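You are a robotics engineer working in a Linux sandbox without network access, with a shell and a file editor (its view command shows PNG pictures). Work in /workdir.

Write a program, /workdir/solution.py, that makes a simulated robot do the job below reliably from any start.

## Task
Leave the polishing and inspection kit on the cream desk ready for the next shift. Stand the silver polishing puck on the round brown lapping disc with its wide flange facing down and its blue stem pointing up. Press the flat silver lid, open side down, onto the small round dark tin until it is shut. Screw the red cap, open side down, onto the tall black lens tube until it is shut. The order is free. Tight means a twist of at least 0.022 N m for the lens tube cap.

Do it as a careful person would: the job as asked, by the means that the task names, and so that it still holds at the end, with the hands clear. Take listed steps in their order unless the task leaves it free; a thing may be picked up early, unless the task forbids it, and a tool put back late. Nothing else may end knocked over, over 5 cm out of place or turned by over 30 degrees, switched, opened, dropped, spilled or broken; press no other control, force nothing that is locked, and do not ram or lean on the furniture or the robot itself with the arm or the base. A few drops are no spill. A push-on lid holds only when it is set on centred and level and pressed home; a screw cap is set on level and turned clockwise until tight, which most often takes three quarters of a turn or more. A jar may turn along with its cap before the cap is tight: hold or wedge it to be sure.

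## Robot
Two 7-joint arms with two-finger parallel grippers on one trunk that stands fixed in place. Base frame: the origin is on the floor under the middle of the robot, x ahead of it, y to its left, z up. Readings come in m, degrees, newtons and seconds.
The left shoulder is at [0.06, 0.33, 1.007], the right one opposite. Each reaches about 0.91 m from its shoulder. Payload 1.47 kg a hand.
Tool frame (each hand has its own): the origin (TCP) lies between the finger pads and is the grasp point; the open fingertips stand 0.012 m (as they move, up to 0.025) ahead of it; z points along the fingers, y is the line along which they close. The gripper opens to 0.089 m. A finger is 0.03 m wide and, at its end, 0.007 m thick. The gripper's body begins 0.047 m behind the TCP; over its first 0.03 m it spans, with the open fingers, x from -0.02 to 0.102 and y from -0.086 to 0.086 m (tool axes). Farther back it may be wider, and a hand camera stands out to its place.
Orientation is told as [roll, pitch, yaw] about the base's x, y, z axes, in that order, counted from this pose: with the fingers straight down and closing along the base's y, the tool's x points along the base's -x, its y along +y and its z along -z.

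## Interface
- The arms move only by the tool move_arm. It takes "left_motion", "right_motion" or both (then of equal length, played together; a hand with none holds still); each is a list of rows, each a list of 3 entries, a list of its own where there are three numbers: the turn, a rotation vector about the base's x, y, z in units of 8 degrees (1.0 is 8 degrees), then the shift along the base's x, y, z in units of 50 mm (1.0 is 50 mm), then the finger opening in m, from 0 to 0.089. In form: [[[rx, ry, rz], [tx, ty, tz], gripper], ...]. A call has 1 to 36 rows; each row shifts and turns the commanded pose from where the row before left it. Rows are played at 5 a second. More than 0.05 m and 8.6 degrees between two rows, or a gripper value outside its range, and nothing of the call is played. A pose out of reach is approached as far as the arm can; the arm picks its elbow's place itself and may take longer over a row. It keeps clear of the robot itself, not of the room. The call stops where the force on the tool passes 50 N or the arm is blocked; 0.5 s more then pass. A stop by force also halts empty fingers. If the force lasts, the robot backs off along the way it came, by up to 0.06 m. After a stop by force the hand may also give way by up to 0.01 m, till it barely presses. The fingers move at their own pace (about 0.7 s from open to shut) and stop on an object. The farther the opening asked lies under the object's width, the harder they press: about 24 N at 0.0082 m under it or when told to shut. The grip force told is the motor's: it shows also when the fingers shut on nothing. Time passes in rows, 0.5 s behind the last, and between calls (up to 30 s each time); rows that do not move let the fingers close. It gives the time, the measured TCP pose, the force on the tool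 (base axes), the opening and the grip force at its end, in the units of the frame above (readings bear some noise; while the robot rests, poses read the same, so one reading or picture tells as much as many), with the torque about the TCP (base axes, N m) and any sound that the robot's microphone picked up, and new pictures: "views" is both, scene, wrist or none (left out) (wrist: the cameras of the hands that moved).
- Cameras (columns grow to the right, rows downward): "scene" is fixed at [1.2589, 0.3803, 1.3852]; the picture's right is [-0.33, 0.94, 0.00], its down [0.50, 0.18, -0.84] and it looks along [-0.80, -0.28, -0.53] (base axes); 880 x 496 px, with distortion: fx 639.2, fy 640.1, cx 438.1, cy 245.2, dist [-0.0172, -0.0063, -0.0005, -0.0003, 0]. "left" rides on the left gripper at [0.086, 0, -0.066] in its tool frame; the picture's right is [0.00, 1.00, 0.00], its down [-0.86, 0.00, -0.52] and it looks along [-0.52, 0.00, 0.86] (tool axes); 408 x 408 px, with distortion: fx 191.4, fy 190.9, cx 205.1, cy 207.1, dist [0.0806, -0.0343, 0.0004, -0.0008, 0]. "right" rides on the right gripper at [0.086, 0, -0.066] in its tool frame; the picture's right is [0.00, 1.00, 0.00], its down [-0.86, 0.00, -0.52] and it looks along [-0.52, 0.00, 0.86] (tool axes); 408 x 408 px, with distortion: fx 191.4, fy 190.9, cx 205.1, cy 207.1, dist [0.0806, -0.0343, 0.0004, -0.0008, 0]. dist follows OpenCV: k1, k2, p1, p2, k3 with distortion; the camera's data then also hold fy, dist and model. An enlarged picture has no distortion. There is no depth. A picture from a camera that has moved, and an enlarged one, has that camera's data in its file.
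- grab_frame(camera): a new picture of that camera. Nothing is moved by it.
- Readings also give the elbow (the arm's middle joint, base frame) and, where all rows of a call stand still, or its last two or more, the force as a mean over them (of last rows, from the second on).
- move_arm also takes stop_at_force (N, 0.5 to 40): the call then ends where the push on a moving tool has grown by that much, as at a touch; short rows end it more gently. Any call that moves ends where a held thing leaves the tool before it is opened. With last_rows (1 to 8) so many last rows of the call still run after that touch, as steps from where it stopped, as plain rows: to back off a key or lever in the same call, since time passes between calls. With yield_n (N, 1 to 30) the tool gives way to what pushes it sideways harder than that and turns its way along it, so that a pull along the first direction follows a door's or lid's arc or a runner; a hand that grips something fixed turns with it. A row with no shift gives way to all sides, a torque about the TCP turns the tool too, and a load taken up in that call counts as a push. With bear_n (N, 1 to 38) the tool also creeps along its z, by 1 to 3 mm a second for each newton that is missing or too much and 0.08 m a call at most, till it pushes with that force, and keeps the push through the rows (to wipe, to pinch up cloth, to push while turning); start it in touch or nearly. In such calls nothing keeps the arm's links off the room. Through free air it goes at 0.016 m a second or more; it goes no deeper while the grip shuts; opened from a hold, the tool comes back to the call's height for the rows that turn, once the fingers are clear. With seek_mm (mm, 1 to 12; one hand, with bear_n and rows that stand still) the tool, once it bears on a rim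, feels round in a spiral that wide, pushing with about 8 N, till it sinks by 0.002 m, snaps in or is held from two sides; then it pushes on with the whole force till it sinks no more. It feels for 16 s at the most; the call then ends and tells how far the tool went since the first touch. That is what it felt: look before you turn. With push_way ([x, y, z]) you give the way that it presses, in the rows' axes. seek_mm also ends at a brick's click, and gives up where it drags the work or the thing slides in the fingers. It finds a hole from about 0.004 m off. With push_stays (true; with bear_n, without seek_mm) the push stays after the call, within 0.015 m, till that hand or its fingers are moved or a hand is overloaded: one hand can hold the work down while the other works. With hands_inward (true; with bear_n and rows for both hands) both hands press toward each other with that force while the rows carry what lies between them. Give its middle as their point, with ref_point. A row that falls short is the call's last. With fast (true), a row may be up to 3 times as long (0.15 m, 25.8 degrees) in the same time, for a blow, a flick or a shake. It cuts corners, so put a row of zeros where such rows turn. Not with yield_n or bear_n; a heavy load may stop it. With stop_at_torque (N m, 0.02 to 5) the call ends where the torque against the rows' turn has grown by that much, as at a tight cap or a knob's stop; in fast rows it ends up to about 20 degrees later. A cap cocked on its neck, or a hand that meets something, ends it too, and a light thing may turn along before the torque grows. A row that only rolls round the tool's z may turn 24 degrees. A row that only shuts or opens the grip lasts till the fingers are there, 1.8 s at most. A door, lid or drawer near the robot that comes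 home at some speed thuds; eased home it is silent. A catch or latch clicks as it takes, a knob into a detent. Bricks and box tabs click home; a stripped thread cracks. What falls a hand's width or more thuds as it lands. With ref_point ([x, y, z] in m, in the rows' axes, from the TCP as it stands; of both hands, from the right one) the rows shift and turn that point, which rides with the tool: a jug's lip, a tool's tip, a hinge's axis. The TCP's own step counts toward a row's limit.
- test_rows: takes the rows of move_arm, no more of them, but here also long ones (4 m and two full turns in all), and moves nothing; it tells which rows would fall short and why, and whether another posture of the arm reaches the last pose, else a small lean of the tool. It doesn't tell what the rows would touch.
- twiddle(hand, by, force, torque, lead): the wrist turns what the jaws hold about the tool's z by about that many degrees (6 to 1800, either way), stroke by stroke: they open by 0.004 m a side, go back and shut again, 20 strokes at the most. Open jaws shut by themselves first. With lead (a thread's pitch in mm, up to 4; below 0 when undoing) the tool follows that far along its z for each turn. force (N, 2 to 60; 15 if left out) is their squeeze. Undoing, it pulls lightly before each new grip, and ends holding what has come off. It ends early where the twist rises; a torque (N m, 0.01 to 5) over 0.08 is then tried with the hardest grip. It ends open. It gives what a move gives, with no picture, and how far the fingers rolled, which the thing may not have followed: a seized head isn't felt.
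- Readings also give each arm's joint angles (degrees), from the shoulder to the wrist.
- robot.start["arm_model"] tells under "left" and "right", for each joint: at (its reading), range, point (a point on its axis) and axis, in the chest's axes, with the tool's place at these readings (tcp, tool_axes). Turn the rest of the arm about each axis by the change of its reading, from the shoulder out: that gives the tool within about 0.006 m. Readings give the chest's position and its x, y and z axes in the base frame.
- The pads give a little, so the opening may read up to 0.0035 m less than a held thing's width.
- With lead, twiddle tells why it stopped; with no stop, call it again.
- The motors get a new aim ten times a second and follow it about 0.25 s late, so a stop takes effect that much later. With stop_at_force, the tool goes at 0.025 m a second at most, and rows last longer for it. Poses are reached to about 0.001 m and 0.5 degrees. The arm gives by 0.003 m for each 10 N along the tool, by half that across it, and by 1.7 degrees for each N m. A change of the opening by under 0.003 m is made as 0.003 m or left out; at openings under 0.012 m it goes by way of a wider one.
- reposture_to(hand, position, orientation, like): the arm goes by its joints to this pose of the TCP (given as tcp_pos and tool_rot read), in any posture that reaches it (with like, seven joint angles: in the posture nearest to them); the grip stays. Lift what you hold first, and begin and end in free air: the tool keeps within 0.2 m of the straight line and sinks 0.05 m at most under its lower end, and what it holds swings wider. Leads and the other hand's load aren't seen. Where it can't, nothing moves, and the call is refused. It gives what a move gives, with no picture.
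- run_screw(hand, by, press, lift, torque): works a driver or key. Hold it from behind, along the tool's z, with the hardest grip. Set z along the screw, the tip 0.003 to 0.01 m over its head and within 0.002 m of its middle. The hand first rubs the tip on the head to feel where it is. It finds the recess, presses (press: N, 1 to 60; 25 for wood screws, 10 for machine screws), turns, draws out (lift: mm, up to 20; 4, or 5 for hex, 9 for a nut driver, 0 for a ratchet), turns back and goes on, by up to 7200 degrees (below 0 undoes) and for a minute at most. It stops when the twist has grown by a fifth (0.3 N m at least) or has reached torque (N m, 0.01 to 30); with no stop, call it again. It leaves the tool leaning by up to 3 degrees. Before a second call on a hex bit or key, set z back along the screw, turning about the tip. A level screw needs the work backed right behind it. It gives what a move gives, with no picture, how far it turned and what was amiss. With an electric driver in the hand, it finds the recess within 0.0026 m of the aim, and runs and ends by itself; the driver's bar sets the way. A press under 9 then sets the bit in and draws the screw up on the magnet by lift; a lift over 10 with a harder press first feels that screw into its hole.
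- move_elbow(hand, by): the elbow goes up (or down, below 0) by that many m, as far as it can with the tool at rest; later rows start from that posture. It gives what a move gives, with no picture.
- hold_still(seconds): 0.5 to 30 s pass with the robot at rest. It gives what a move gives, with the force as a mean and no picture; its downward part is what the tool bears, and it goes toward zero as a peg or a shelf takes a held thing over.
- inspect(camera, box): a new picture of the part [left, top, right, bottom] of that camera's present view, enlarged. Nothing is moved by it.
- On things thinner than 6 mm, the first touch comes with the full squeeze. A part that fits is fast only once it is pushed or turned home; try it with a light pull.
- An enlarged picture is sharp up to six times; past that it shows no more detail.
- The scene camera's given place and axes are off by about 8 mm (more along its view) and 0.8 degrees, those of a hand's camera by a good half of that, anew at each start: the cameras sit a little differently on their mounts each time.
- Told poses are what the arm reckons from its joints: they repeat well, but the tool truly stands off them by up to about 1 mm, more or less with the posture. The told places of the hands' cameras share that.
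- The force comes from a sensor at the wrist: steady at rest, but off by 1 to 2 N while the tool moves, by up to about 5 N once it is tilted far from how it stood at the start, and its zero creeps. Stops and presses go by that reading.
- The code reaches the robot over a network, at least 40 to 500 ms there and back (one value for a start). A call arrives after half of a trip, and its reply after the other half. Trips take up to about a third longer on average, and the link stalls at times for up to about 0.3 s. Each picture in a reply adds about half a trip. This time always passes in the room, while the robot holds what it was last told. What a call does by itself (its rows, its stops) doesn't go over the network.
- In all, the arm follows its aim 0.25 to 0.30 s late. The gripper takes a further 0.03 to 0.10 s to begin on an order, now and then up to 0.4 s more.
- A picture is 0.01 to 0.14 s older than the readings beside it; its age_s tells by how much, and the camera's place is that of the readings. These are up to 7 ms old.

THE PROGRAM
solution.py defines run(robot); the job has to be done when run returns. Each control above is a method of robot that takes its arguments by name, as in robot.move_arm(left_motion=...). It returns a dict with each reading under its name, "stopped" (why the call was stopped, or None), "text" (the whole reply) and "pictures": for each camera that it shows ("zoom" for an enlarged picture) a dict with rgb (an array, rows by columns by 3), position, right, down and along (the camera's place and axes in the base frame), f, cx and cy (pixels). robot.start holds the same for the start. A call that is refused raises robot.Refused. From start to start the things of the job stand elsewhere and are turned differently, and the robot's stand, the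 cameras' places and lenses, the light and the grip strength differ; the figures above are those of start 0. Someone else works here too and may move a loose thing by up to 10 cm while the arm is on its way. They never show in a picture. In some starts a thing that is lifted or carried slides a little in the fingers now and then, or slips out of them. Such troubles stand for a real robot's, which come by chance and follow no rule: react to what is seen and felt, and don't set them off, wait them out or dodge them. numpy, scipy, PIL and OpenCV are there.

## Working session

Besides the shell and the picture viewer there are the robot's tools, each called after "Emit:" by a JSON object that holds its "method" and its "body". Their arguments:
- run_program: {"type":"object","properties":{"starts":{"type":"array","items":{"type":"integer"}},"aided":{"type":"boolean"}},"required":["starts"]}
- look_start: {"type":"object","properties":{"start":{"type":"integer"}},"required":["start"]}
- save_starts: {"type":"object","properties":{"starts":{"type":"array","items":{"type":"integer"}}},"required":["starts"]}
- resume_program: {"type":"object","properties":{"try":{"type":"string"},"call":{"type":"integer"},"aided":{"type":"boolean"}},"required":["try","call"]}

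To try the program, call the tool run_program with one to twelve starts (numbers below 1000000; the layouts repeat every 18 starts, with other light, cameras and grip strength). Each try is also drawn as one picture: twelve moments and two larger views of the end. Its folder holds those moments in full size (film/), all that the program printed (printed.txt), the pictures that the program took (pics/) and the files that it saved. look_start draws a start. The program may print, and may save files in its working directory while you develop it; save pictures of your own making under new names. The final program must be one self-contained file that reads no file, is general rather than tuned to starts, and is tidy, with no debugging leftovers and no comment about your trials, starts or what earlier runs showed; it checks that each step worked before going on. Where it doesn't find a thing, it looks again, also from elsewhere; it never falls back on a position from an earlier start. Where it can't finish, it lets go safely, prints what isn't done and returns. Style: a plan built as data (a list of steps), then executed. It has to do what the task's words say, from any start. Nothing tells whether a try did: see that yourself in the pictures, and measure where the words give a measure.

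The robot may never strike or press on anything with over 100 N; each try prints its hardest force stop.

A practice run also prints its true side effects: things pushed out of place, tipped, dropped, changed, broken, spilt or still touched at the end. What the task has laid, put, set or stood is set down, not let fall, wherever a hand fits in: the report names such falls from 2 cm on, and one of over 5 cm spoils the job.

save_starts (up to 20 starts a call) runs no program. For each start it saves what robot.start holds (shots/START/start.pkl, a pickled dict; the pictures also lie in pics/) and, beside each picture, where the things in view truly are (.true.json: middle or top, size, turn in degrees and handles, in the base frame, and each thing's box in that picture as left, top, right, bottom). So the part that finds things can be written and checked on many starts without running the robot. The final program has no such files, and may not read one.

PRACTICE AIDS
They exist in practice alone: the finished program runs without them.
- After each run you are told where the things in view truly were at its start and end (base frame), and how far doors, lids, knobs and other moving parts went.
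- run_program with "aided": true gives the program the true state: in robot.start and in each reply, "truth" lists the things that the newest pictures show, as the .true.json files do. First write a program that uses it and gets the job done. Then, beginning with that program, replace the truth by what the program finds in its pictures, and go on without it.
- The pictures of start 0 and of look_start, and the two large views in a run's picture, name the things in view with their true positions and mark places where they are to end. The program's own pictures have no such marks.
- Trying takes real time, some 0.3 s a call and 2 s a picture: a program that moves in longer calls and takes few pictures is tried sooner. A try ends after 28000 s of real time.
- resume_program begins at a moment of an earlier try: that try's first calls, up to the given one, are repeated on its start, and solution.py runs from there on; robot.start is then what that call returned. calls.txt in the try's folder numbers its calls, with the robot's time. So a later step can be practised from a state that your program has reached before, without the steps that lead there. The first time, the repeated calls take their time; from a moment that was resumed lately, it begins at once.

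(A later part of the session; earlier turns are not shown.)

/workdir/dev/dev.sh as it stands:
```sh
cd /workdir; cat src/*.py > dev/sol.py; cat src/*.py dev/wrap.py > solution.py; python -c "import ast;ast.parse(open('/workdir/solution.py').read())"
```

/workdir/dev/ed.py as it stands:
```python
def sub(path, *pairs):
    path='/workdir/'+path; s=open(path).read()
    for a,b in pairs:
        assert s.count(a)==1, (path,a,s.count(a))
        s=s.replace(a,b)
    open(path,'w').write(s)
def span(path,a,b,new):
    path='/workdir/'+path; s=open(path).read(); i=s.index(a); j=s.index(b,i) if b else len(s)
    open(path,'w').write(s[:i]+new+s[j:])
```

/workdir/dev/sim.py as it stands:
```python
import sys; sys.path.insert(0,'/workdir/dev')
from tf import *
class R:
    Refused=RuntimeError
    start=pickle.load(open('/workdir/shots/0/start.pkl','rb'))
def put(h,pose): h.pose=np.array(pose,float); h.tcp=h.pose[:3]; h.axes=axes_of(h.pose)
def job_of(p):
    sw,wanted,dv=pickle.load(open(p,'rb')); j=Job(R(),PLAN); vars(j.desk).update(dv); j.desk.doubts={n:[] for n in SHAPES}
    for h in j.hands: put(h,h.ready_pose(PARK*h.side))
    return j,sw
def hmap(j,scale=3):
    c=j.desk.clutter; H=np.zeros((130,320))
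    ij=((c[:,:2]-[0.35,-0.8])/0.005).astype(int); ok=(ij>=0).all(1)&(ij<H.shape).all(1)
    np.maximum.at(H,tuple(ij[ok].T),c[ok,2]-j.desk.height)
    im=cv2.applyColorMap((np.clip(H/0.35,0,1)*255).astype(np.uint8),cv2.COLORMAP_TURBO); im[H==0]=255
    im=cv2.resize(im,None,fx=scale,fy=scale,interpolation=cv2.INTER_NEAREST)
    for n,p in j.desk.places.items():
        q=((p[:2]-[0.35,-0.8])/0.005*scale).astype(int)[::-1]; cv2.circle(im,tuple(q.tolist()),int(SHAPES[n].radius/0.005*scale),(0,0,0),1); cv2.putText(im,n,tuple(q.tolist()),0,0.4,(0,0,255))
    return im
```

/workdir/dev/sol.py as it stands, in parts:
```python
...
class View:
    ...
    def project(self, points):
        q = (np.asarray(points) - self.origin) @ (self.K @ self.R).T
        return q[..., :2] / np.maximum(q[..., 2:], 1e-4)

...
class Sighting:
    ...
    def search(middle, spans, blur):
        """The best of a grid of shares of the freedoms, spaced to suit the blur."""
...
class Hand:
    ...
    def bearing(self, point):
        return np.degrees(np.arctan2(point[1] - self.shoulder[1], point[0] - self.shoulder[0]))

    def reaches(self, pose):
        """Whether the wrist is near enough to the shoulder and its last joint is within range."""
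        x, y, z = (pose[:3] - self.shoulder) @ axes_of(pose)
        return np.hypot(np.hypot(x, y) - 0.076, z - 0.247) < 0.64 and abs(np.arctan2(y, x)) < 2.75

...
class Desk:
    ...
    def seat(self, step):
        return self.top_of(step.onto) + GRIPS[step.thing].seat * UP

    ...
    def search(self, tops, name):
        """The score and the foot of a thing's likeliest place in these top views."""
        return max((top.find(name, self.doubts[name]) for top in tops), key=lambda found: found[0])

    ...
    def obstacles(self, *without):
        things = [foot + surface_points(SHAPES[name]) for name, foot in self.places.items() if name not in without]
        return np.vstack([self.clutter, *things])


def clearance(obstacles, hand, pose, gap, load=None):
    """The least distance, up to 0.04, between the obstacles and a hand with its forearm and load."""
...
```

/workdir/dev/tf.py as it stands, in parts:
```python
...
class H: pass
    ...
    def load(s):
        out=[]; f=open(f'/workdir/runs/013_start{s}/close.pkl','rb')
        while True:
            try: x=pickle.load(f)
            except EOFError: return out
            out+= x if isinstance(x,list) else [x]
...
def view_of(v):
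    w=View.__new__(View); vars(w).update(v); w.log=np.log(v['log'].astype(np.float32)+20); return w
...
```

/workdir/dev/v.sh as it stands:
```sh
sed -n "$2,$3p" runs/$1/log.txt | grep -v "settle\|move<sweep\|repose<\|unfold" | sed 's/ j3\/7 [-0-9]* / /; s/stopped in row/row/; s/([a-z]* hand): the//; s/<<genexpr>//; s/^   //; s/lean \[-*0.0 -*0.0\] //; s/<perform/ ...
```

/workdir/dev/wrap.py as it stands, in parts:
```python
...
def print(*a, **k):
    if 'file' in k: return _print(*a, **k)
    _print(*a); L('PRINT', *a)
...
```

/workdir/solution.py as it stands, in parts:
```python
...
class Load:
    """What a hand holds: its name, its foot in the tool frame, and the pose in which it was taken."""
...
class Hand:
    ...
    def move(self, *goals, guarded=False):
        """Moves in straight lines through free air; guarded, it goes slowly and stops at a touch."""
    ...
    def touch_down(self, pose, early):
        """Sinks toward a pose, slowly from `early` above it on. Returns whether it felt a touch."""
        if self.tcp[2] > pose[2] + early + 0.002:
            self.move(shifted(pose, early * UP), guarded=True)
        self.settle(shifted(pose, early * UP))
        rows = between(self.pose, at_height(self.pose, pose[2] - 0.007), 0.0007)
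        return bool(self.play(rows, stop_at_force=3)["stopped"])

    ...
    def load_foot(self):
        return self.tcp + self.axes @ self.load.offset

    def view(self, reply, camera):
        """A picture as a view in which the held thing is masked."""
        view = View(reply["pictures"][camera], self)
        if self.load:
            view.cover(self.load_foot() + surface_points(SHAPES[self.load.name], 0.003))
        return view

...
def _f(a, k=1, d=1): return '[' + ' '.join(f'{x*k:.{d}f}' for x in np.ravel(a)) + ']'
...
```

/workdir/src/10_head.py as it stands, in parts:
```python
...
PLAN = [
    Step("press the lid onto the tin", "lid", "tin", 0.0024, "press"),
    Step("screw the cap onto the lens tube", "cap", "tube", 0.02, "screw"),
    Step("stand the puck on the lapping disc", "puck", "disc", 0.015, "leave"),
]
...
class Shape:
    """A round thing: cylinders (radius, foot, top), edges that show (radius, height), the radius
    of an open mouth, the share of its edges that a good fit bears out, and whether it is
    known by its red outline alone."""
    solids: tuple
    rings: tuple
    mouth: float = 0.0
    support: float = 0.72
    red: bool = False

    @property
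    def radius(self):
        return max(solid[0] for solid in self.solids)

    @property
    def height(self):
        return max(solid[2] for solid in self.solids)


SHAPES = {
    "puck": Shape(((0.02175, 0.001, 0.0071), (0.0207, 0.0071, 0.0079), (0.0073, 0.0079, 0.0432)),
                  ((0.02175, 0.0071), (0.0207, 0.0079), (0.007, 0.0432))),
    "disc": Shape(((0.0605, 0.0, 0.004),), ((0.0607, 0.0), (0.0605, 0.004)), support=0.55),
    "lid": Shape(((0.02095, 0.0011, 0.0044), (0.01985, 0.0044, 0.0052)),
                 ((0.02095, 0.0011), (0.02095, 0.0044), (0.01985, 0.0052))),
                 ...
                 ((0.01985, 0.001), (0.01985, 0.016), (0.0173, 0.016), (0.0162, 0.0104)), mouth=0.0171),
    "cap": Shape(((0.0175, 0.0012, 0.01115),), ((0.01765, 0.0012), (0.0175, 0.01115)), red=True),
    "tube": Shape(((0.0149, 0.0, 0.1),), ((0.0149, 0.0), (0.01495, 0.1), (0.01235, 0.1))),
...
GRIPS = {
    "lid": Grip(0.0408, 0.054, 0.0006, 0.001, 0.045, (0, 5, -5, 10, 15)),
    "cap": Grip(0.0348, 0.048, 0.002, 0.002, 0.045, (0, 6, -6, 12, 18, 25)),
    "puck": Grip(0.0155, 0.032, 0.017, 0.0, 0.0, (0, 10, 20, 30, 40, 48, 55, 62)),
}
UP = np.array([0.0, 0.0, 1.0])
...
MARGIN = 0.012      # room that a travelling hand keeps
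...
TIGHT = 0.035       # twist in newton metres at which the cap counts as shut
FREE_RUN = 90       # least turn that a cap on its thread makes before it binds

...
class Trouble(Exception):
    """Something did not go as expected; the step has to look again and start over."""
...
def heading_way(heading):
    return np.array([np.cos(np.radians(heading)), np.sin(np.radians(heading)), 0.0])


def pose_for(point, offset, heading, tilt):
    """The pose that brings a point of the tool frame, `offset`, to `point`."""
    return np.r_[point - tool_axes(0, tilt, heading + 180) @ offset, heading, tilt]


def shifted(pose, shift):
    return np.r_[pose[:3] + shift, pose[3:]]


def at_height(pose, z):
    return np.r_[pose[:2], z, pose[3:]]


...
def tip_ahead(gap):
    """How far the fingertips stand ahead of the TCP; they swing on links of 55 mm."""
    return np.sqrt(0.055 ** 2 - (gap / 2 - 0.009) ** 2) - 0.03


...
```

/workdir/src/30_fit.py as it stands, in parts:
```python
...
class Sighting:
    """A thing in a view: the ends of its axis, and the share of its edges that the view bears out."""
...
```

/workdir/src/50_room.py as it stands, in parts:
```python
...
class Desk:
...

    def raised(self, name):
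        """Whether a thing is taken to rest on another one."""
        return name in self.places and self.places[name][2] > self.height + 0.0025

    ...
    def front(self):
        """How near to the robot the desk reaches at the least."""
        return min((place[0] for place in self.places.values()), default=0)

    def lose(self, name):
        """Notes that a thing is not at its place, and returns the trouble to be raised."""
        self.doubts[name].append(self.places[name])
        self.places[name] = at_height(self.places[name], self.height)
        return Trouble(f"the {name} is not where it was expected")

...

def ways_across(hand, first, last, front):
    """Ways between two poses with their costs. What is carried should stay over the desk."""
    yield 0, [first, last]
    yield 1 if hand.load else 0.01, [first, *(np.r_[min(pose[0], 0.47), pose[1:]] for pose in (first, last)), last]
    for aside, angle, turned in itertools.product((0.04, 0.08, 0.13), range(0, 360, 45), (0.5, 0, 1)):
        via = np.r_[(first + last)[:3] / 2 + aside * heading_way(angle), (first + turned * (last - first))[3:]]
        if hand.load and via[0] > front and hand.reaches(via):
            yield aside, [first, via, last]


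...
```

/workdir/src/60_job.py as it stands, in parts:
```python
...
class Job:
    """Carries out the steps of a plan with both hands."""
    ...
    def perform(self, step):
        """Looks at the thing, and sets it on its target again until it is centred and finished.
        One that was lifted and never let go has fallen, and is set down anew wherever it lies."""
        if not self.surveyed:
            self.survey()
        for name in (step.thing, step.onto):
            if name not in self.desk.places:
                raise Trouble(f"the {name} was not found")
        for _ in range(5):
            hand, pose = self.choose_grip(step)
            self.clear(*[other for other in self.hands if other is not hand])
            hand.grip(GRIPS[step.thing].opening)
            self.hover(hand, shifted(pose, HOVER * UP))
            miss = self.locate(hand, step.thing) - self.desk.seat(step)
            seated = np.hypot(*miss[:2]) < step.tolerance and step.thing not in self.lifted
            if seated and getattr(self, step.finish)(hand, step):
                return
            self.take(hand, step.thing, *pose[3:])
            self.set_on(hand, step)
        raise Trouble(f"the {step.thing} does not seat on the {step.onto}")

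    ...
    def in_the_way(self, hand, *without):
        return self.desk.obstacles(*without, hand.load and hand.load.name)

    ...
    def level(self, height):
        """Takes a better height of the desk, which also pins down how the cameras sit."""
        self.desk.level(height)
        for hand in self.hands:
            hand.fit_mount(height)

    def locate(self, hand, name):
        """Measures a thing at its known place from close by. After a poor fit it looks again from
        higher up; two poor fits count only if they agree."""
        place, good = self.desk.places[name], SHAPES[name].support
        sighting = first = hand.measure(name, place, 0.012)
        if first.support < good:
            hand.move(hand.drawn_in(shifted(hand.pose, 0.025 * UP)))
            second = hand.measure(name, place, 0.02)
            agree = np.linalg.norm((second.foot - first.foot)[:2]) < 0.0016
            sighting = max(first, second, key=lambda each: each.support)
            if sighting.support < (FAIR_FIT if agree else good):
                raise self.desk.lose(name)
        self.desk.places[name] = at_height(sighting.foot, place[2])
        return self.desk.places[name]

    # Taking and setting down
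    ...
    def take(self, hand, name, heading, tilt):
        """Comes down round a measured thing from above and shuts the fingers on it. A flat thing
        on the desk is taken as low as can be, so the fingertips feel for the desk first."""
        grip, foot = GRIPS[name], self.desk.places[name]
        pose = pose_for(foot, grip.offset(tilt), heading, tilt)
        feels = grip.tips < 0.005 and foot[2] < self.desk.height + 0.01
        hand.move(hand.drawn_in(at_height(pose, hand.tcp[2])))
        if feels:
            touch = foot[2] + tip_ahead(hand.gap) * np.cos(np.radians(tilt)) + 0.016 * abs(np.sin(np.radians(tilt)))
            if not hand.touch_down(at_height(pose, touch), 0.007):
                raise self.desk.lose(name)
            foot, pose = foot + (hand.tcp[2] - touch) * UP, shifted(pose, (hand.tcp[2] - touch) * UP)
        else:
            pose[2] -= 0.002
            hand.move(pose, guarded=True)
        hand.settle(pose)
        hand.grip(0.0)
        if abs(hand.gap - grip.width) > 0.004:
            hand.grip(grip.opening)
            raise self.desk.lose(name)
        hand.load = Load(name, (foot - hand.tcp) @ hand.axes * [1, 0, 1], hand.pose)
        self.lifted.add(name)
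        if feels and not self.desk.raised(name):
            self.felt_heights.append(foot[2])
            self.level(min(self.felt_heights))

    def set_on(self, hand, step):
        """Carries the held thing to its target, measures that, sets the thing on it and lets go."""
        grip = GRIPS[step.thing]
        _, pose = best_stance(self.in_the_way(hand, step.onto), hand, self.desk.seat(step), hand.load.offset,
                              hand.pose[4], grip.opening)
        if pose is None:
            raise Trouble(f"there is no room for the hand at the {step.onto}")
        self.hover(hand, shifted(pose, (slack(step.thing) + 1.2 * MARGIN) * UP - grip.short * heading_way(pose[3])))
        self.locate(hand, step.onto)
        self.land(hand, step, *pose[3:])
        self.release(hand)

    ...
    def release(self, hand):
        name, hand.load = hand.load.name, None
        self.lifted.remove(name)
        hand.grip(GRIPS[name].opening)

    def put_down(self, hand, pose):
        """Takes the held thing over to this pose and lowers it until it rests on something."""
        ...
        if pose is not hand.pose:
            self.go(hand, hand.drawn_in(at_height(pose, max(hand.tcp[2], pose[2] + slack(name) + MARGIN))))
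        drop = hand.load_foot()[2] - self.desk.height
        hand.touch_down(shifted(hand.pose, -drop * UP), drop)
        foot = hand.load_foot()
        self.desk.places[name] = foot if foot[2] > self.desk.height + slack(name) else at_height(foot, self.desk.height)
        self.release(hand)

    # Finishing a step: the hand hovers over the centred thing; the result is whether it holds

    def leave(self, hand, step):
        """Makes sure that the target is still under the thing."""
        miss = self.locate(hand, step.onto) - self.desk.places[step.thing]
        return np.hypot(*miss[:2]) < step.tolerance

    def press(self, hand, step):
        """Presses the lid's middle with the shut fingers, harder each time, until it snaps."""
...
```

View /workdir/runs/033_start97/film.png

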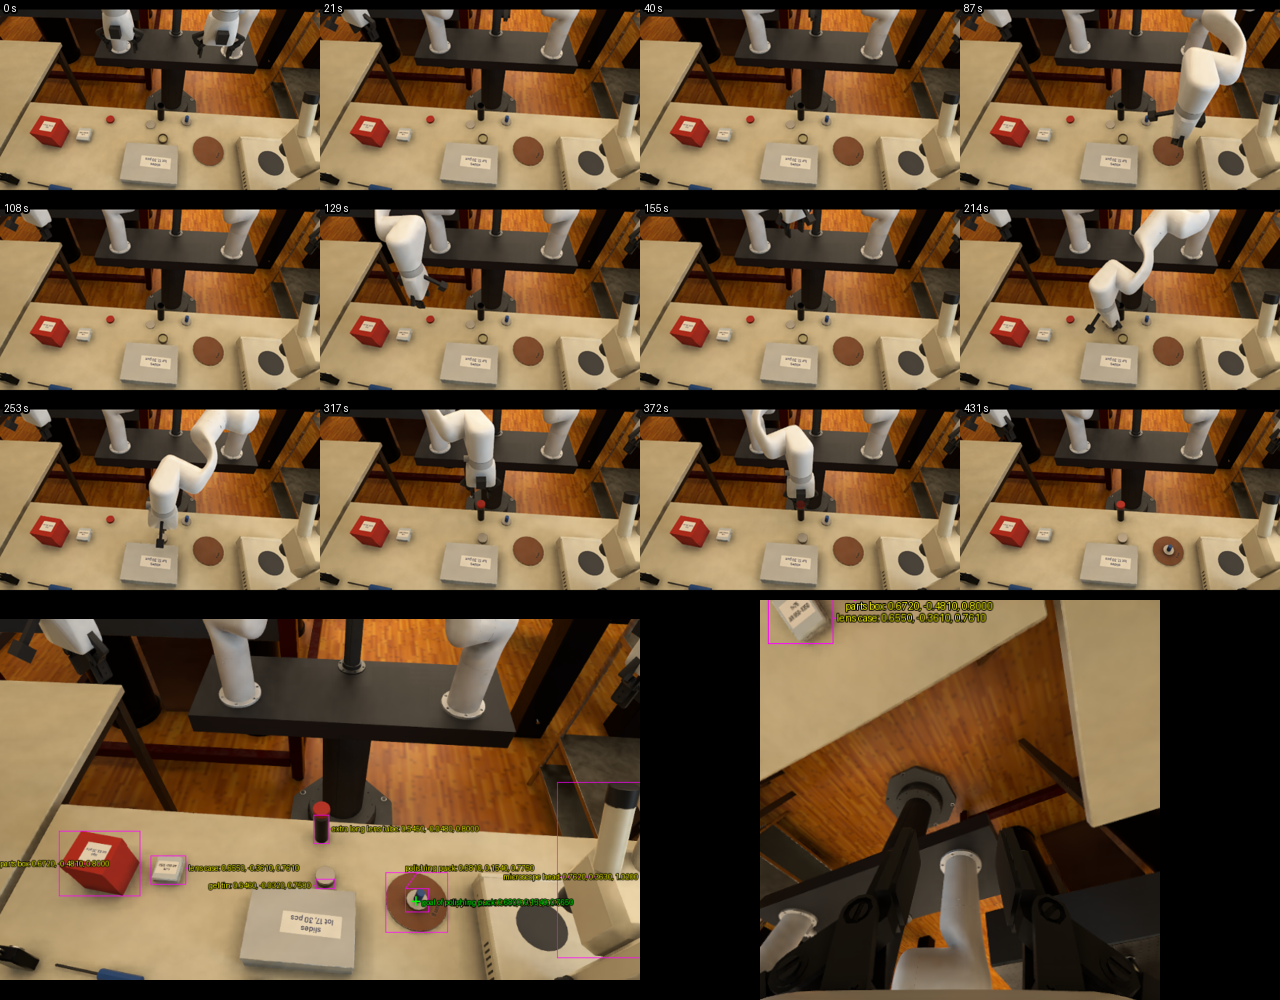

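```bash
cd /workdir; for s in 98 90 97; do echo == $s; grep "bear<screw\|try_twist" runs/033_start$s/log.txt | sed 's/ j3\/7 [-0-9]* [-0-9]* / /; s/^[0-9]* [0-9]*s r //; s/<perform//; s/ g [0-9.]*//; s/row \([0-9]*\).*/STOP \1/' | cut -c1-120; done
```

```text
== 98
bear<screw 8 13 [567.5 -365.0 877.9] [0.0 -0.4 -28.9] F [-3.6 -1.4 13.8] Tz 0.0 
bear<screw 36 13 0.035 [567.9 -364.8 876.3] [-0.1 -0.1 65.3] F [-1.2 0.2 13.6] Tz 0.01 
bear<screw 6 13 0.035 [567.8 -364.8 876.0] [0.0 -0.6 20.9] F [-1.9 -0.8 13.8] Tz 0.01 
bear<screw 8 13 [569.2 -364.7 877.4] [0.0 0.0 -29.1] F [-2.5 -0.9 14.0] Tz 0.02 
bear<screw 36 13 0.035 [568.3 -364.8 876.9] [0.4 0.1 -81.3] F [-0.5 -0.4 0.0] Tz 0.0 STOP 8
bear<try_twist<screw 8 13 [568.9 -364.6 877.1] [0.4 0.0 -81.3] F [-3.1 -0.4 14.6] Tz 0.01 
bear<try_twist<screw 3 13 [570.9 -365.2 877.3] [0.4 0.1 -96.2] F [0.0 -1.3 12.8] Tz 0.01 
bear<screw 8 13 [570.0 -364.1 877.3] [0.1 0.0 -29.0] F [-2.2 -1.3 12.7] Tz 0.01 
bear<screw 36 13 0.035 [570.3 -363.3 877.4] [0.0 0.1 -31.4] F [-0.2 -0.6 0.2] Tz 0.0 STOP 2
bear<try_twist<screw 8 13 [570.6 -363.7 877.4] [0.3 -0.4 -31.4] F [-2.7 -0.4 12.5] Tz 0.0 
bear<try_twist<screw 3 13 [572.8 -361.3 877.3] [0.4 -0.3 -46.0] F [-1.3 1.2 13.7] Tz 0.03 
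bear<screw 8 13 [571.6 -361.9 877.4] [0.2 -0.3 -29.1] F [-2.4 -1.1 13.9] Tz 0.02 
bear<screw 36 13 0.035 [571.6 -361.5 877.4] [0.2 -0.3 -30.3] F [-0.5 -0.5 -0.5] Tz 0.0 STOP 2
bear<try_twist<screw 8 13 [571.9 -361.8 877.4] [0.4 -0.8 -30.4] F [-3.3 -0.5 14.4] Tz 0.0 
bear<try_twist<screw 3 13 [573.4 -359.5 877.6] [0.4 -0.8 -45.2] F [-1.3 1.9 13.1] Tz 0.06 
== 90
bear<screw 8 13 [603.8 -351.1 874.7] [-0.1 -0.4 -27.8] F [-2.2 -0.2 13.6] Tz -0.02 
bear<screw 36 13 0.035 [605.1 -352.8 875.1] [0.3 -0.8 -34.5] F [-0.2 -0.8 0.8] Tz -0.02 STOP 3
bear<screw 8 13 [608.7 -354.8 874.7] [0.1 -0.5 -27.2] F [-3.1 -0.5 14.0] Tz -0.01 
bear<screw 36 13 0.035 [609.3 -353.8 872.8] [-0.3 0.0 67.5] F [-1.1 0.0 14.4] Tz -0.02 
bear<screw 6 13 0.035 [609.5 -354.2 872.5] [-0.1 -0.4 23.0] F [-0.4 0.0 13.2] Tz 0.0 
bear<screw 8 13 [610.2 -354.3 874.9] [0.3 -0.1 -27.4] F [-2.5 -0.8 15.1] Tz 0.01 
bear<screw 36 13 0.035 [609.6 -355.1 874.7] [0.2 -0.2 -76.7] F [-1.0 -0.5 0.5] Tz 0.0 STOP 8
bear<try_twist<screw 8 13 [610.1 -355.2 874.7] [0.4 -0.2 -76.7] F [-4.1 -0.5 14.7] Tz 0.0 
bear<try_twist<screw 3 13 [611.7 -353.7 874.7] [0.6 0.0 -91.7] F [-0.8 0.6 13.5] Tz 0.03 
bear<screw 8 13 [610.4 -353.4 874.6] [0.3 -0.2 -27.4] F [-2.2 -1.3 13.6] Tz 0.01 
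bear<screw 36 13 0.035 [610.4 -354.2 874.9] [0.2 -0.3 -28.2] F [-0.7 -1.3 0.4] Tz -0.01 STOP 2
bear<try_twist<screw 8 13 [610.7 -354.0 874.6] [0.3 -0.7 -28.3] F [-4.0 -1.7 14.7] Tz 0.02 
bear<try_twist<screw 3 13 [612.3 -352.4 874.6] [0.3 -0.7 -43.0] F [-1.2 -0.5 13.0] Tz 0.06 
== 97
bear<screw 8 13 [541.6 -47.1 875.9] [0.0 -0.8 6.0] F [-1.3 -0.4 14.0] Tz 0.01 
bear<screw 36 13 0.035 [542.6 -47.1 874.2] [-0.4 -0.5 99.9] F [-0.3 0.5 14.0] Tz 0.02 
bear<screw 6 13 0.035 [542.4 -46.9 873.9] [-0.3 -0.8 55.9] F [0.5 0.2 12.1] Tz 0.02 
bear<screw 8 13 [542.0 -47.2 875.9] [0.0 -0.5 5.9] F [-1.1 -0.4 13.5] Tz 0.02 
bear<screw 36 13 0.035 [541.8 -47.0 875.5] [0.1 -0.3 -46.2] F [-0.9 -0.4 1.9] Tz 0.02 STOP 8
bear<try_twist<screw 8 13 [542.5 -46.5 875.3] [0.4 -0.5 -46.2] F [-1.7 -1.2 13.9] Tz 0.04 
bear<try_twist<screw 3 13 [543.9 -46.5 875.1] [0.3 -0.3 -60.7] F [0.3 0.0 13.0] Tz 0.07 
bear<screw 8 13 [542.5 -47.1 875.6] [-0.1 -0.3 5.3] F [-1.7 -0.2 13.5] Tz 0.01 
bear<screw 36 13 0.035 [542.6 -46.5 875.3] [-0.2 -0.3 3.0] F [-0.3 0.3 1.5] Tz 0.04 STOP 2
bear<try_twist<screw 8 13 [542.5 -46.1 875.2] [-0.3 -0.8 3.0] F [-2.0 -1.0 14.3] Tz 0.02 
bear<try_twist<screw 3 13 [544.5 -47.5 875.4] [0.3 -1.0 -12.1] F [0.9 -1.6 13.6] Tz 0.1 
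```

```bash
cd /workdir; n=$(grep -n "GRIP cap" runs/033_start90/log.txt | head -1 | cut -d: -f1); sh dev/v.sh 033_start90 $n $((n+52)) 140 | grep -v REMOUNT
```

```text
GRIP cap right [138.2 0.0] bearing -2 room 17.6 0.7s
142 272s r grip<run 2 [403.9 -490.4 1077.5] [0.1 0.3 155.4] F [-0.6 -0.6 0.2] Tz -0.01 g 47.6 0.0 13 
144 280s r move<go<hover 27 [516.2 -343.3 835.2] [-0.2 -0.2 -41.6] F [-0.8 -0.5 0.3] Tz 0.0 g 47.6 -141 
FIT 17 cap [516.39 -350.03 749.46] d [0.4 -5.6 0.7] sup 1.00
146 281s r move<take 1 [516.1 -350.1 835.6] [0.2 0.1 -41.6] F [-0.8 -0.5 0.1] Tz -0.01 g 47.6 -142 
147 284s r move<touch_down<take 12 5 [516.6 -350.1 778.4] [-0.2 -0.1 -42.1] F [-0.4 -0.5 0.3] Tz -0.01 g 47.6 -142 
148 287s r touch_down<take 20 3 [516.5 -349.7 773.6] [0.0 -0.1 -42.0] F [-0.6 -0.4 0.6] Tz -0.01 g 47.6 -143 row 11: force changed 
150 290s r grip<take 2 [516.6 -350.0 776.8] [-0.1 -0.2 -42.1] F [-0.3 -0.4 0.6] Tz 0.0 g 34.8 24.5 -143 
151 296s r move<go<hover 27 [554.3 -346.7 900.1] [0.3 0.0 178.5] F [-0.5 -0.6 -0.1] Tz -0.01 g 34.8 -2 
FIT 18 tube [601.06 -351.95 749.62] d [1.6 -4.8 0.9] sup 0.98
153 298s r move<land<set_on 3 [600.2 -352.1 900.5] [-0.3 -0.2 178.0] F [-0.9 -0.7 0.2] Tz 0.0 g 34.8 -3 
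154 300s r move<touch_down<land 3 5 [600.2 -352.3 890.2] [0.2 -0.2 178.0] F [-1.0 -0.9 0.2] Tz -0.01 g 34.8 -3 
156 306s r touch_down<land<set_on 30 3 [601.8 -351.3 876.8] [-0.2 -0.2 178.6] F [-0.9 -0.5 1.1] Tz -0.01 g 34.8 -4 row 23: force changed 
157 307s r grip<release<set_on 2 [601.8 -351.3 876.8] [-0.3 -0.2 178.5] F [-0.9 -0.5 0.5] Tz -0.01 g 47.6 0.0 -4 
GRIP cap right [-2.3 0.0] bearing -2 room 10.6 0.6s
158 309s r grip<run 2 [601.8 -351.3 876.8] [-0.3 -0.2 178.6] F [-0.8 -0.6 0.5] Tz -0.01 g 47.6 0.1 -4 
159 310s r move<go<hover 3 [600.2 -352.3 937.3] [0.2 0.0 177.6] F [-0.6 -0.2 -0.1] Tz -0.01 g 47.6 -2 
FIT 19 cap [604.86 -351.54 849.80] d [3.8 0.4 -0.9] sup 1.00
161 315s r move<screw 21 [600.5 -352.1 937.1] [0.1 -0.2 -27.2] F [-0.9 -0.4 0.2] Tz -0.01 g 47.6 -154 
FIT 20 cap [603.14 -351.20 850.33] d [-1.7 0.3 -0.4] sup 1.00
163 317s r move<take<screw 1 [603.2 -351.0 936.9] [-0.1 0.2 -27.3] F [-0.7 -0.6 0.3] Tz 0.0 g 47.6 -154 
164 320s r move<take<screw 13 5 [602.9 -351.3 874.4] [-0.1 0.2 -27.8] F [-1.0 -0.3 0.1] Tz -0.01 g 47.6 -153 
165 321s r grip<take<screw 2 [603.0 -351.3 874.9] [-0.1 0.2 -27.8] F [-0.9 -0.3 0.3] Tz -0.01 g 34.8 25.0 -153 
166 324s r bear<screw 8 13 [603.8 -351.1 874.7] [-0.1 -0.4 -27.8] F [-2.2 -0.2 13.6] Tz -0.02 g 34.8 -152 
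167 325s r bear<screw 36 13 0.035 [605.1 -352.8 875.1] [0.3 -0.8 -34.5] F [-0.2 -0.8 0.8] Tz -0.02 g 34.8 -146 row 3: torque grew by amount 
168 326s r move<ease_off<screw 1 [605.1 -352.8 874.9] [0.3 -0.7 -34.5] F [-0.5 -0.4 0.3] Tz -0.01 g 34.8 -146 
169 327s r grip<release<screw 2 [605.1 -352.8 874.9] [0.4 -0.7 -34.5] F [-0.4 -0.5 0.0] Tz -0.01 g 47.6 0.0 -146 
170 328s r move<screw 2 [604.4 -352.4 914.8] [-0.4 -0.6 -34.5] F [-0.8 -0.6 0.0] Tz -0.01 g 47.6 -146 
FIT 21 cap [605.70 -352.50 850.39] d [0.2 0.5 -0.3] sup 1.00
172 333s r move<take 20 [606.6 -352.5 914.5] [0.2 -0.2 177.5] F [-0.7 -0.6 0.2] Tz -0.01 g 47.6 -2 
173 335s r move<take 8 5 [606.3 -352.7 876.0] [-0.3 -0.1 177.6] F [-0.7 -0.6 0.1] Tz -0.01 g 47.6 -3 
175 338s r grip<take 2 [605.9 -352.5 874.7] [0.2 -0.1 177.7] F [-0.6 -0.2 0.4] Tz -0.01 g 34.8 25.2 -3 
176 340s r move<go<hover 6 [560.7 -350.6 898.8] [0.2 -0.1 177.6] F [-0.8 -0.7 0.3] Tz -0.01 g 34.8 -2 
FIT 22 tube [601.30 -352.01 749.54] d [-4.3 0.9 0.8] sup 0.99
178 341s r move<land<set_on 3 [601.3 -352.5 898.6] [-0.3 0.1 177.6] F [-1.1 -0.6 0.3] Tz -0.01 g 34.8 -3 
179 343s r move<touch_down<land 3 5 [602.1 -352.3 888.4] [0.2 -0.2 177.7] F [-0.9 -0.7 0.2] Tz -0.01 g 34.8 -2 
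184 350s r touch_down<land<set_on 29 3 [601.8 -351.9 879.0] [-0.3 -0.4 177.6] F [-0.7 -0.7 0.7] Tz -0.01 g 34.8 -3 row 17: force changed 
185 352s r grip<release<set_on 2 [600.8 -351.9 879.0] [-0.3 -0.4 177.6] F [-0.9 -0.4 0.2] Tz -0.01 g 47.6 0.1 -3 
GRIP cap right [-2.3 0.0] bearing -2 room 10.6 0.5s
186 353s r grip<run 2 [600.8 -351.9 878.9] [-0.3 -0.4 177.6] F [-0.8 -0.4 0.3] Tz -0.01 g 47.6 0.1 -3 
187 355s r move<go<hover 3 [601.2 -352.3 936.6] [0.2 0.1 177.7] F [-0.8 -0.6 0.2] Tz -0.01 g 47.6 -2 
FIT 23 cap [609.77 -355.02 851.86] d [8.5 -3.0 1.1] sup 1.00
189 360s r move<screw 21 [601.4 -352.0 937.1] [-0.2 0.1 -27.1] F [-0.3 -1.1 -0.3] Tz -0.01 g 47.6 -154 
```

```bash
cd /workdir; grep "FIT [0-9]* cap" runs/024_start70/log.txt | sed 's/lean[^s]*//' | cut -c1-110 | tail -12; python - <<'E'
import sys; sys.path.insert(0,'/workdir/dev')
from sim import *
import re
ims=[]
L=[l for l in open('/workdir/runs/024_start70/log.txt') if re.search(r'FIT \d+ cap',l)]
sel=[l for l in L if l.strip().endswith('180')][:3]+[l for l in L if not l.strip().endswith('180')][-2:]
for l in sel:
    k=int(l.split()[1]); v=pickle.load(open(f'/workdir/runs/024_start70/fit{k:02d}.pkl','rb'))[0]
    ims.append(cv2.resize(v['log'][...,::-1],(280,280),interpolation=cv2.INTER_AREA))
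cv2.imwrite('/workdir/dev/o.png',np.hstack(ims))
E
```

```text
   FIT 93 cap [557.85 -95.63 851.81] d [1.0 1.0 -0.6] sup 0.99 true [0.556, -0.097] 0.85 180
   FIT 94 cap [556.71 -95.73 851.74] d [-1.1 -0.1 -0.6] sup 1.00 true [0.556, -0.097] 0.85 180
   FIT 95 cap [557.88 -92.93 851.75] d [-0.4 0.6 -0.6] sup 1.00 true [0.558, -0.094] 0.85 180
   FIT 96 cap [559.44 -90.33 851.92] d [-0.1 1.1 -0.5] sup 0.98 true [0.559, -0.092] 0.85 180
   FIT 97 cap [561.59 -88.51 852.00] d [-0.0 1.3 -0.4] sup 1.00 true [0.561, -0.09] 0.85 180
   FIT 99 cap [556.93 -88.95 851.90] d [1.0 1.5 -0.5] sup 1.00 true [0.556, -0.09] 0.85 180
   FIT 100 cap [555.83 -88.75 851.74] d [-1.1 0.2 -0.6] sup 1.00 true [0.556, -0.09] 0.85 180
   FIT 101 cap [557.40 -87.28 852.00] d [-0.3 1.2 -0.4] sup 1.00 true [0.557, -0.089] 0.85 180
   FIT 103 cap [556.24 -89.46 851.97] d [1.2 1.0 -0.4] sup 1.00 true [0.555, -0.091] 0.85 180
   FIT 104 cap [555.15 -89.97 851.70] d [-1.1 -0.5 -0.7] sup 1.00 true [0.555, -0.091] 0.85 180
   FIT 105 cap [556.23 -87.80 851.63] d [-0.6 1.0 -0.7] sup 1.00 true [0.556, -0.089] 0.85 180
   FIT 106 cap [557.69 -87.77 851.95] d [-0.5 1.1 -0.4] sup 1.00 true [0.558, -0.089] 0.85 180
```

View /workdir/dev/o.png

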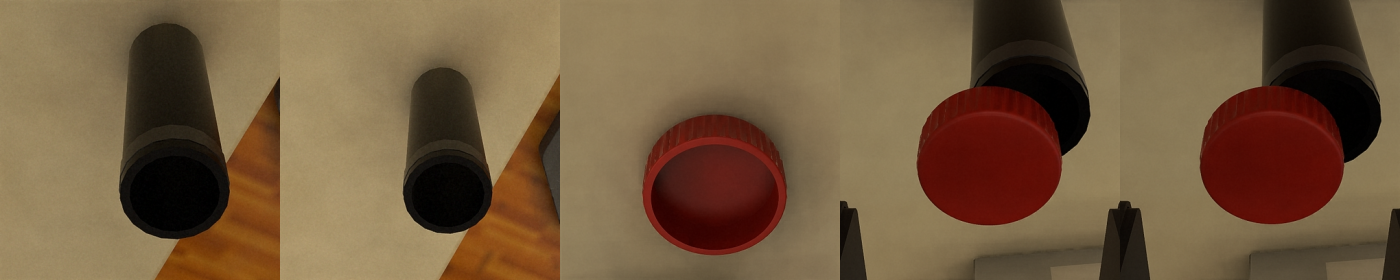

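```bash
cd /workdir; cp -r src old/src_f; cat > dev/t12.py <<'E'
import sys; sys.path.insert(0,'/workdir/dev')
from sim import *
import re
ring=np.array([heading_way(a) for a in range(0,360,10)])
res={0:[],1:[]}
for r in sorted(glob.glob('/workdir/runs/0[23]*/log.txt')):
    for l in open(r):
        m=re.match(r'\s+FIT (\d+) cap \[([^\]]*)\].*? sup ([\d.]+)',l)
        if not m or float(m[3])<0.6: continue
        top=np.array(m[2].split(),float)/1000+SHAPES['cap'].height*UP
        try: v=view_of(pickle.load(open(r[:-7]+f'fit{int(m[1]):02d}.pkl','rb'))[0])
        except Exception as e: continue
        red=cv2.GaussianBlur(v.log[...,0],(0,0),2)
        a,b=(cv2.remap(red,v.project(top+k*ring)[None].astype(np.float32),None,cv2.INTER_LINEAR)[0] for k in (0.0162,0.013))
        res[int(l.strip().endswith(' 180'))].append((round(float(np.percentile(a-b,70)),2),r[14:-8],int(m[1]),round(top[2],2)))
print(len(res[0]),sorted(res[0])[-8:]); print(len(res[1]),sorted(res[1])[:6],sorted(res[1])[-1])
E
python dev/t12.py
cat > dev/t13.py <<'E'
import sys; sys.path.insert(0,'/workdir/dev')
from sim import *
rng=np.random.default_rng(0)
shape,grip=SHAPES['cap'],GRIPS['cap']
def quarters(foot,heading,T):
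    heights=(shape.height/2,shape.radius,shape.height/2+0.004)
    return [[pose_for(foot+h*UP,[a,0,tip_ahead(grip.width)-0.004],heading,t) for h,t in zip(heights[k:],(T,T-90))] for k,a in enumerate((-0.012,0.0))]
for r in sorted(glob.glob('/workdir/runs/033_*')):
    j,_=job_of(f'{r}/digest2.pkl'); P=j.desk.places; obs=j.desk.obstacles('cap'); out=[]
    for i in range(8):
        while True:
            p=P['cap']+(0 if i==0 else rng.uniform(0,0.8)*(P['tube']-P['cap'])+np.r_[rng.normal(0,0.015,2),0])
            if np.hypot(*(obs-p)[:,:2].T).min()>0.02 or i==0: break
        best=(0,0,'')
        for h in j.hands:
            for sw in range(-140,141,10):
                q=quarters(p,h.bearing(p)+sw,62); poses=[x for a,b in q for x in np.linspace(a,b,4)]
                if all(h.reaches(x) and h.reaches(shifted(x,0.02*UP)) for x in poses):
                    best=max(best,(min(min(clearance(obs,h,x,grip.opening) for x in poses),0.02)-abs(sw)*1e-5,sw,h.name[0]))
        out.append(f'{best[0]*1000:.0f}{best[2]}{best[1]}')
    print(r[-8:],' '.join(out),flush=True)
E
python dev/t13.py
```

```text
597 [(0.07, '033_start97', 25, np.float64(0.86)), (0.07, '033_start99', 24, np.float64(0.86)), (0.08, '029_start81', 29, np.float64(0.86)), (0.08, '029_start81', 30, np.float64(0.86)), (0.08, '031_start86', 27, np.float64(0.86)), (0.08, '032_start81', 34, np.float64(0.86)), (0.08, '033_start100', 21, np.float64(0.86)), (0.1, '024_start63', 21, np.float64(0.86))]
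62 [(0.49, '024_start70', 45, np.float64(0.86)), (0.49, '024_start70', 94, np.float64(0.86)), (0.49, '024_start70', 105, np.float64(0.86)), (0.5, '024_start70', 42, np.float64(0.86)), (0.5, '024_start70', 68, np.float64(0.86)), (0.5, '024_start70', 76, np.float64(0.86))] (0.75, '024_start70', 67, np.float64(0.86))
start100 5r-50 0r0 1r-50 0r0 0r0 00 0r0 0r0
start101 20r0 0r0 10r20 1r20 20r40 20r40 20r40 0r0
_start90 0r0 0r0 0r0 0r0 0r0 0r0 0r0 0r0
_start91 20r0 20r0 20r30 10r40 5r10 2r20 0r0 3r70
_start92 5r80 00 00 00 2r-90 11r-90 00 00
_start93 18r20 8r-60 0r0 12r0 16r10 18r10 4r50 0r20
_start94 19r-100 12r-100 00 00 12r-100 17r-100 00 0r0
_start95 0r0 0r0 0r0 0r0 0r0 0r0 0r0 0r0
_start96 19r-90 0r0 2r-100 4r-90 0r0 8r70 0r0 0r0
_start97 20r0 20r-20 20r-40 0r0 20r-30 20r40 17r-40 20r-20
_start98 0r0 0r0 0r0 0r0 0r0 0r0 0r0 8r0
_start99 20r0 20r0 18r-10 0r0 8r-30 20r0 0r0 2r-30
```

```bash
cd /workdir; cat > dev/t13.py <<'E'
import sys; sys.path.insert(0,'/workdir/dev')
from sim import *
shape,grip=SHAPES['cap'],GRIPS['cap']
def quarters(foot,heading,T):
    heights=(shape.height/2,shape.radius,shape.height/2+0.004)
    return [[pose_for(foot+h*UP,[a,0,tip_ahead(grip.width)-0.004],heading,t) for h,t in zip(heights[k:],(T,T-90))] for k,a in enumerate((-0.012,0.0))]
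for r in sorted(glob.glob('/workdir/runs/033_*'))+['/workdir/runs/'+n for n in '024_start66 020_start49 024_start68 020_start51 024_start70 020_start53'.split()]:
    k=[l for l in open(r+'/log.txt') if 'DIGEST' in l or 'GRIP' in l]; n=next(i for i,l in enumerate(k) if 'GRIP' in l)
    j,_=job_of(f'{r}/digest{n}.pkl'); P=j.desk.places; S={n:P[n] for n in ('cap','lid','puck')}; S['mid']=(P['lid']+P['cap'])/2
    P['lid']=j.desk.seat(PLAN[0]); P['puck']=j.desk.seat(PLAN[2]); obs=j.desk.obstacles('cap'); out=[]
    for n,p in S.items():
        best=(0,0,''); h=j.hands[1]
        for sw in range(-140,141,10):
            q=quarters(p,h.bearing(p)+sw,62); poses=[x for a,b in q for x in np.linspace(a,b,4)]
            if all(h.reaches(x) and h.reaches(shifted(x,0.02*UP)) for x in poses):
                best=max(best,(min(min(clearance(obs,h,x,grip.opening) for x in poses),0.02)-abs(sw)*1e-5,sw,h.name[0]))
        out.append(f'{n} {best[0]*1000:.0f}/{best[1]}')
    print(r[-8:],int(r.split('start')[1])%18,' '.join(out),flush=True)
E
python dev/t13.py
```

```text
start100 10 cap 5/-50 lid 2/-100 puck 0/0 mid 20/-40
start101 11 cap 20/0 lid 19/60 puck 0/0 mid 19/70
_start90 0 cap 0/0 lid 20/50 puck 0/0 mid 17/60
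_start91 1 cap 20/0 lid 5/90 puck 0/0 mid 18/60
_start92 2 cap 5/80 lid 1/70 puck 0/0 mid 18/-70
_start93 3 cap 20/0 lid 19/60 puck 0/0 mid 20/-30
_start94 4 cap 19/-100 lid 0/0 puck 0/0 mid 19/60
_start95 5 cap 0/0 lid 3/-80 puck 0/0 mid 0/0
_start96 6 cap 19/-90 lid 9/50 puck 0/0 mid 19/-70
_start97 7 cap 20/0 lid 0/0 puck 2/-90 mid 20/-40
_start98 8 cap 0/0 lid 20/40 puck 0/0 mid 19/-60
_start99 9 cap 20/0 lid 0/0 puck 0/0 mid 2/-50
_start66 12 cap 16/0 lid 0/0 puck 0/0 mid 0/0
_start49 13 cap 20/0 lid 0/0 puck 0/0 mid 0/0
_start68 14 cap 20/0 lid 20/50 puck 0/0 mid 20/50
_start51 15 cap 20/0 lid 0/0 puck 0/0 mid 0/0
_start70 16 cap 20/-10 lid 0/0 puck 0/0 mid 0/0
_start53 17 cap 0/0 lid 7/-80 puck 0/0 mid 13/-80
```

```bash
cd /workdir; python - <<'E'
import sys; sys.path.insert(0,'/workdir/dev')
from ed import *
sub('src/10_head.py',
('''    """A round thing: cylinders (radius, foot, top), edges that show (radius, height), the radius
    of an open mouth, the share of its edges that a good fit bears out, and whether it is
    known by its red outline alone."""''',
'''    """A round thing: cylinders (radius, foot, top), edges that show (radius, height), the radius
    of an open mouth and of a hollow underside, the share of its edges that a good fit bears out,
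    and whether it is known by its red outline alone."""'''),
('''    mouth: float = 0.0
''','''    mouth: float = 0.0
    hollow: float = 0.0
'''),
('''((0.01765, 0.0012), (0.0175, 0.01115)), red=True),''','''((0.01765, 0.0012), (0.0175, 0.01115)), hollow=0.0146, red=True),'''),
('''FREE_RUN = 90 ''','''STEEP = 62          # tilt of the fingers at the beginning of a quarter turn
FREE_RUN = 90 '''))
sub('src/30_fit.py',
('''    support: float

''','''    support: float

    def shows_hollow(self, shape):
        """Whether the thing lies upside down: its top is then much darker just inside the rim."""
        ring = np.array([[heading_way(angle) for angle in range(0, 360, 10)]])
        light = cv2.GaussianBlur(self.view.log[..., 0], (0, 0), 2)
        rim, inside = (cv2.remap(light, self.view.project(self.top + radius * ring).astype(np.float32), None,
                                 cv2.INTER_LINEAR) for radius in (shape.hollow + 0.0016, shape.hollow - 0.0016))
        return shape.hollow > 0 and np.percentile(rim - inside, 70) > 0.25

'''))
span('src/50_room.py','def ways_across','def ways_across','''def quarter_turns(name, foot, heading):
    """The poses in which a thing is taken and set down: first onto its rim, then onto its other face."""
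    shape, ahead = SHAPES[name], tip_ahead(GRIPS[name].width) - 0.004
    middles = foot + np.outer([shape.height / 2, shape.radius, shape.height], UP)
    return [(pose_for(before, [across, 0, ahead], heading, STEEP),
             pose_for(after, [across, 0, ahead], heading, STEEP - 90))
            for before, after, across in zip(middles, middles[1:], (-0.012, 0.0))]


def room_to_turn(obstacles, hand, name, foot, front):
    """The nearest spot on the desk, and a heading, that leave the hand room to turn a thing over."""
    for aside, angle, swing in itertools.product(np.arange(0.01, 0.25, 0.03), range(0, 360, 30),
                                                 sorted(range(-100, 101, 20), key=abs)):
        spot = foot + aside * heading_way(angle)
        heading = hand.bearing(spot) + swing
        poses = np.vstack([np.linspace(*ends, 5) for ends in quarter_turns(name, spot, heading)])
        if spot[0] > front and all(hand.reaches(shifted(pose, 0.02 * UP)) and hand.reaches(pose)
                                   and clearance(obstacles, hand, pose, GRIPS[name].opening) > MARGIN
                                   for pose in poses):
            return spot, heading
    raise Trouble(f"there is no room to turn the {name} over")


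''')
sub('src/60_job.py',
('''            miss = self.locate(hand, step.thing) - self.desk.seat(step)
            seated = np.hypot(*miss[:2]) < step.tolerance and step.thing not in self.lifted
            if seated and getattr(self, step.finish)(hand, step):
                return
            self.take(hand, step.thing, *pose[3:])
            self.set_on(hand, step)
''','''            upside_down = self.locate(hand, step.thing).shows_hollow(SHAPES[step.thing])
            seated = self.desk.centred(step) and not upside_down and step.thing not in self.lifted
            if seated and getattr(self, step.finish)(hand, step):
                return
            self.take(hand, step.thing, *pose[3:])
            if upside_down:
                self.turn_over(hand)
            else:
                self.set_on(hand, step)
'''),
('''        self.desk.places[name] = at_height(sighting.foot, place[2])
        return self.desk.places[name]
''','''        self.desk.places[name] = at_height(sighting.foot, place[2])
        return sighting
'''),
('''        miss = self.locate(hand, step.onto) - self.desk.places[step.thing]
        return np.hypot(*miss[:2]) < step.tolerance
''','''        self.locate(hand, step.onto)
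        return self.desk.centred(step)
'''),
('''        hand.grip(0.0)
        if abs(hand.gap - grip.width) > 0.004:
            hand.grip(grip.opening)
            raise self.desk.lose(name)
        hand.load = Load(name, (foot - hand.tcp) @ hand.axes * [1, 0, 1], hand.pose)
        self.lifted.add(name)
        if feels and not self.desk.raised(name):
            self.felt_heights.append(foot[2])
            self.level(min(self.felt_heights))
''','''        self.clasp(hand, name, foot)
        if feels and not self.desk.raised(name):
            self.felt_heights.append(foot[2])
            self.level(min(self.felt_heights))

    def clasp(self, hand, name, foot):
        """Shuts the fingers, and checks by their opening that they hold the thing."""
        hand.grip(0.0)
        if abs(hand.gap - GRIPS[name].width) > 0.004:
            hand.grip(GRIPS[name].opening)
            raise self.desk.lose(name)
        hand.load = Load(name, (foot - hand.tcp) @ hand.axes * [1, 0, 1], hand.pose)
        self.lifted.add(name)
'''),
('''    # Finishing a step:''','''    def turn_over(self, hand):
        """Puts the held thing down at a roomy spot and turns it over there in two quarter turns."""
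        name, lift = hand.load.name, 0.02 * UP
        spot, heading = room_to_turn(self.in_the_way(hand), hand, name, at_height(hand.load_foot(), self.desk.height),
                                     self.desk.front())
        self.put_down(hand, pose_for(spot, hand.load.offset, heading, hand.pose[4]))
        for start, end in quarter_turns(name, self.desk.places[name], heading):
            hand.move(shifted(hand.pose, lift), shifted(start, lift))
            hand.touch_down(start, 0.006)
            hand.move(shifted(hand.pose, 0.002 * UP))
            self.clasp(hand, name, self.desk.places[name])
            hand.move(shifted(hand.pose, lift), shifted(end, lift))
            hand.touch_down(end, 0.008)
            self.release(hand)

    # Finishing a step:'''))
sub('src/50_room.py',('''    def raised(self, name):''','''    def centred(self, step):
        return np.linalg.norm((self.places[step.thing] - self.places[step.onto])[:2]) < step.tolerance

    def raised(self, name):'''))
E
cat > dev/fault3.py <<'E'
_sh = Sighting.shows_hollow
def _h2(s, shape):
    r = _sh(s, shape)
    if shape.hollow: L('PRINT hollow', r)
    if shape.hollow and not _S.get('fh'): _S['fh'] = 1; return True
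    return r
Sighting.shows_hollow = _h2
_rr = room_to_turn
def room_to_turn(o, hand, name, foot, front):
    t = _tm.process_time(); s, h = _rr(o, hand, name, foot, front); L('PRINT spot', _f(s - foot, 1000, 0), round(h - hand.bearing(s)), f'{_tm.process_time()-t:.0f}s'); return s, h
_pf = Job.perform
def _p(s, step):
    if step.thing == 'cap': _pf(s, step)
Job.perform = _p
Job.screw = lambda *a: True
E
sh dev/dev.sh; cat dev/fault3.py >> solution.py
```

```text
(no output)
```

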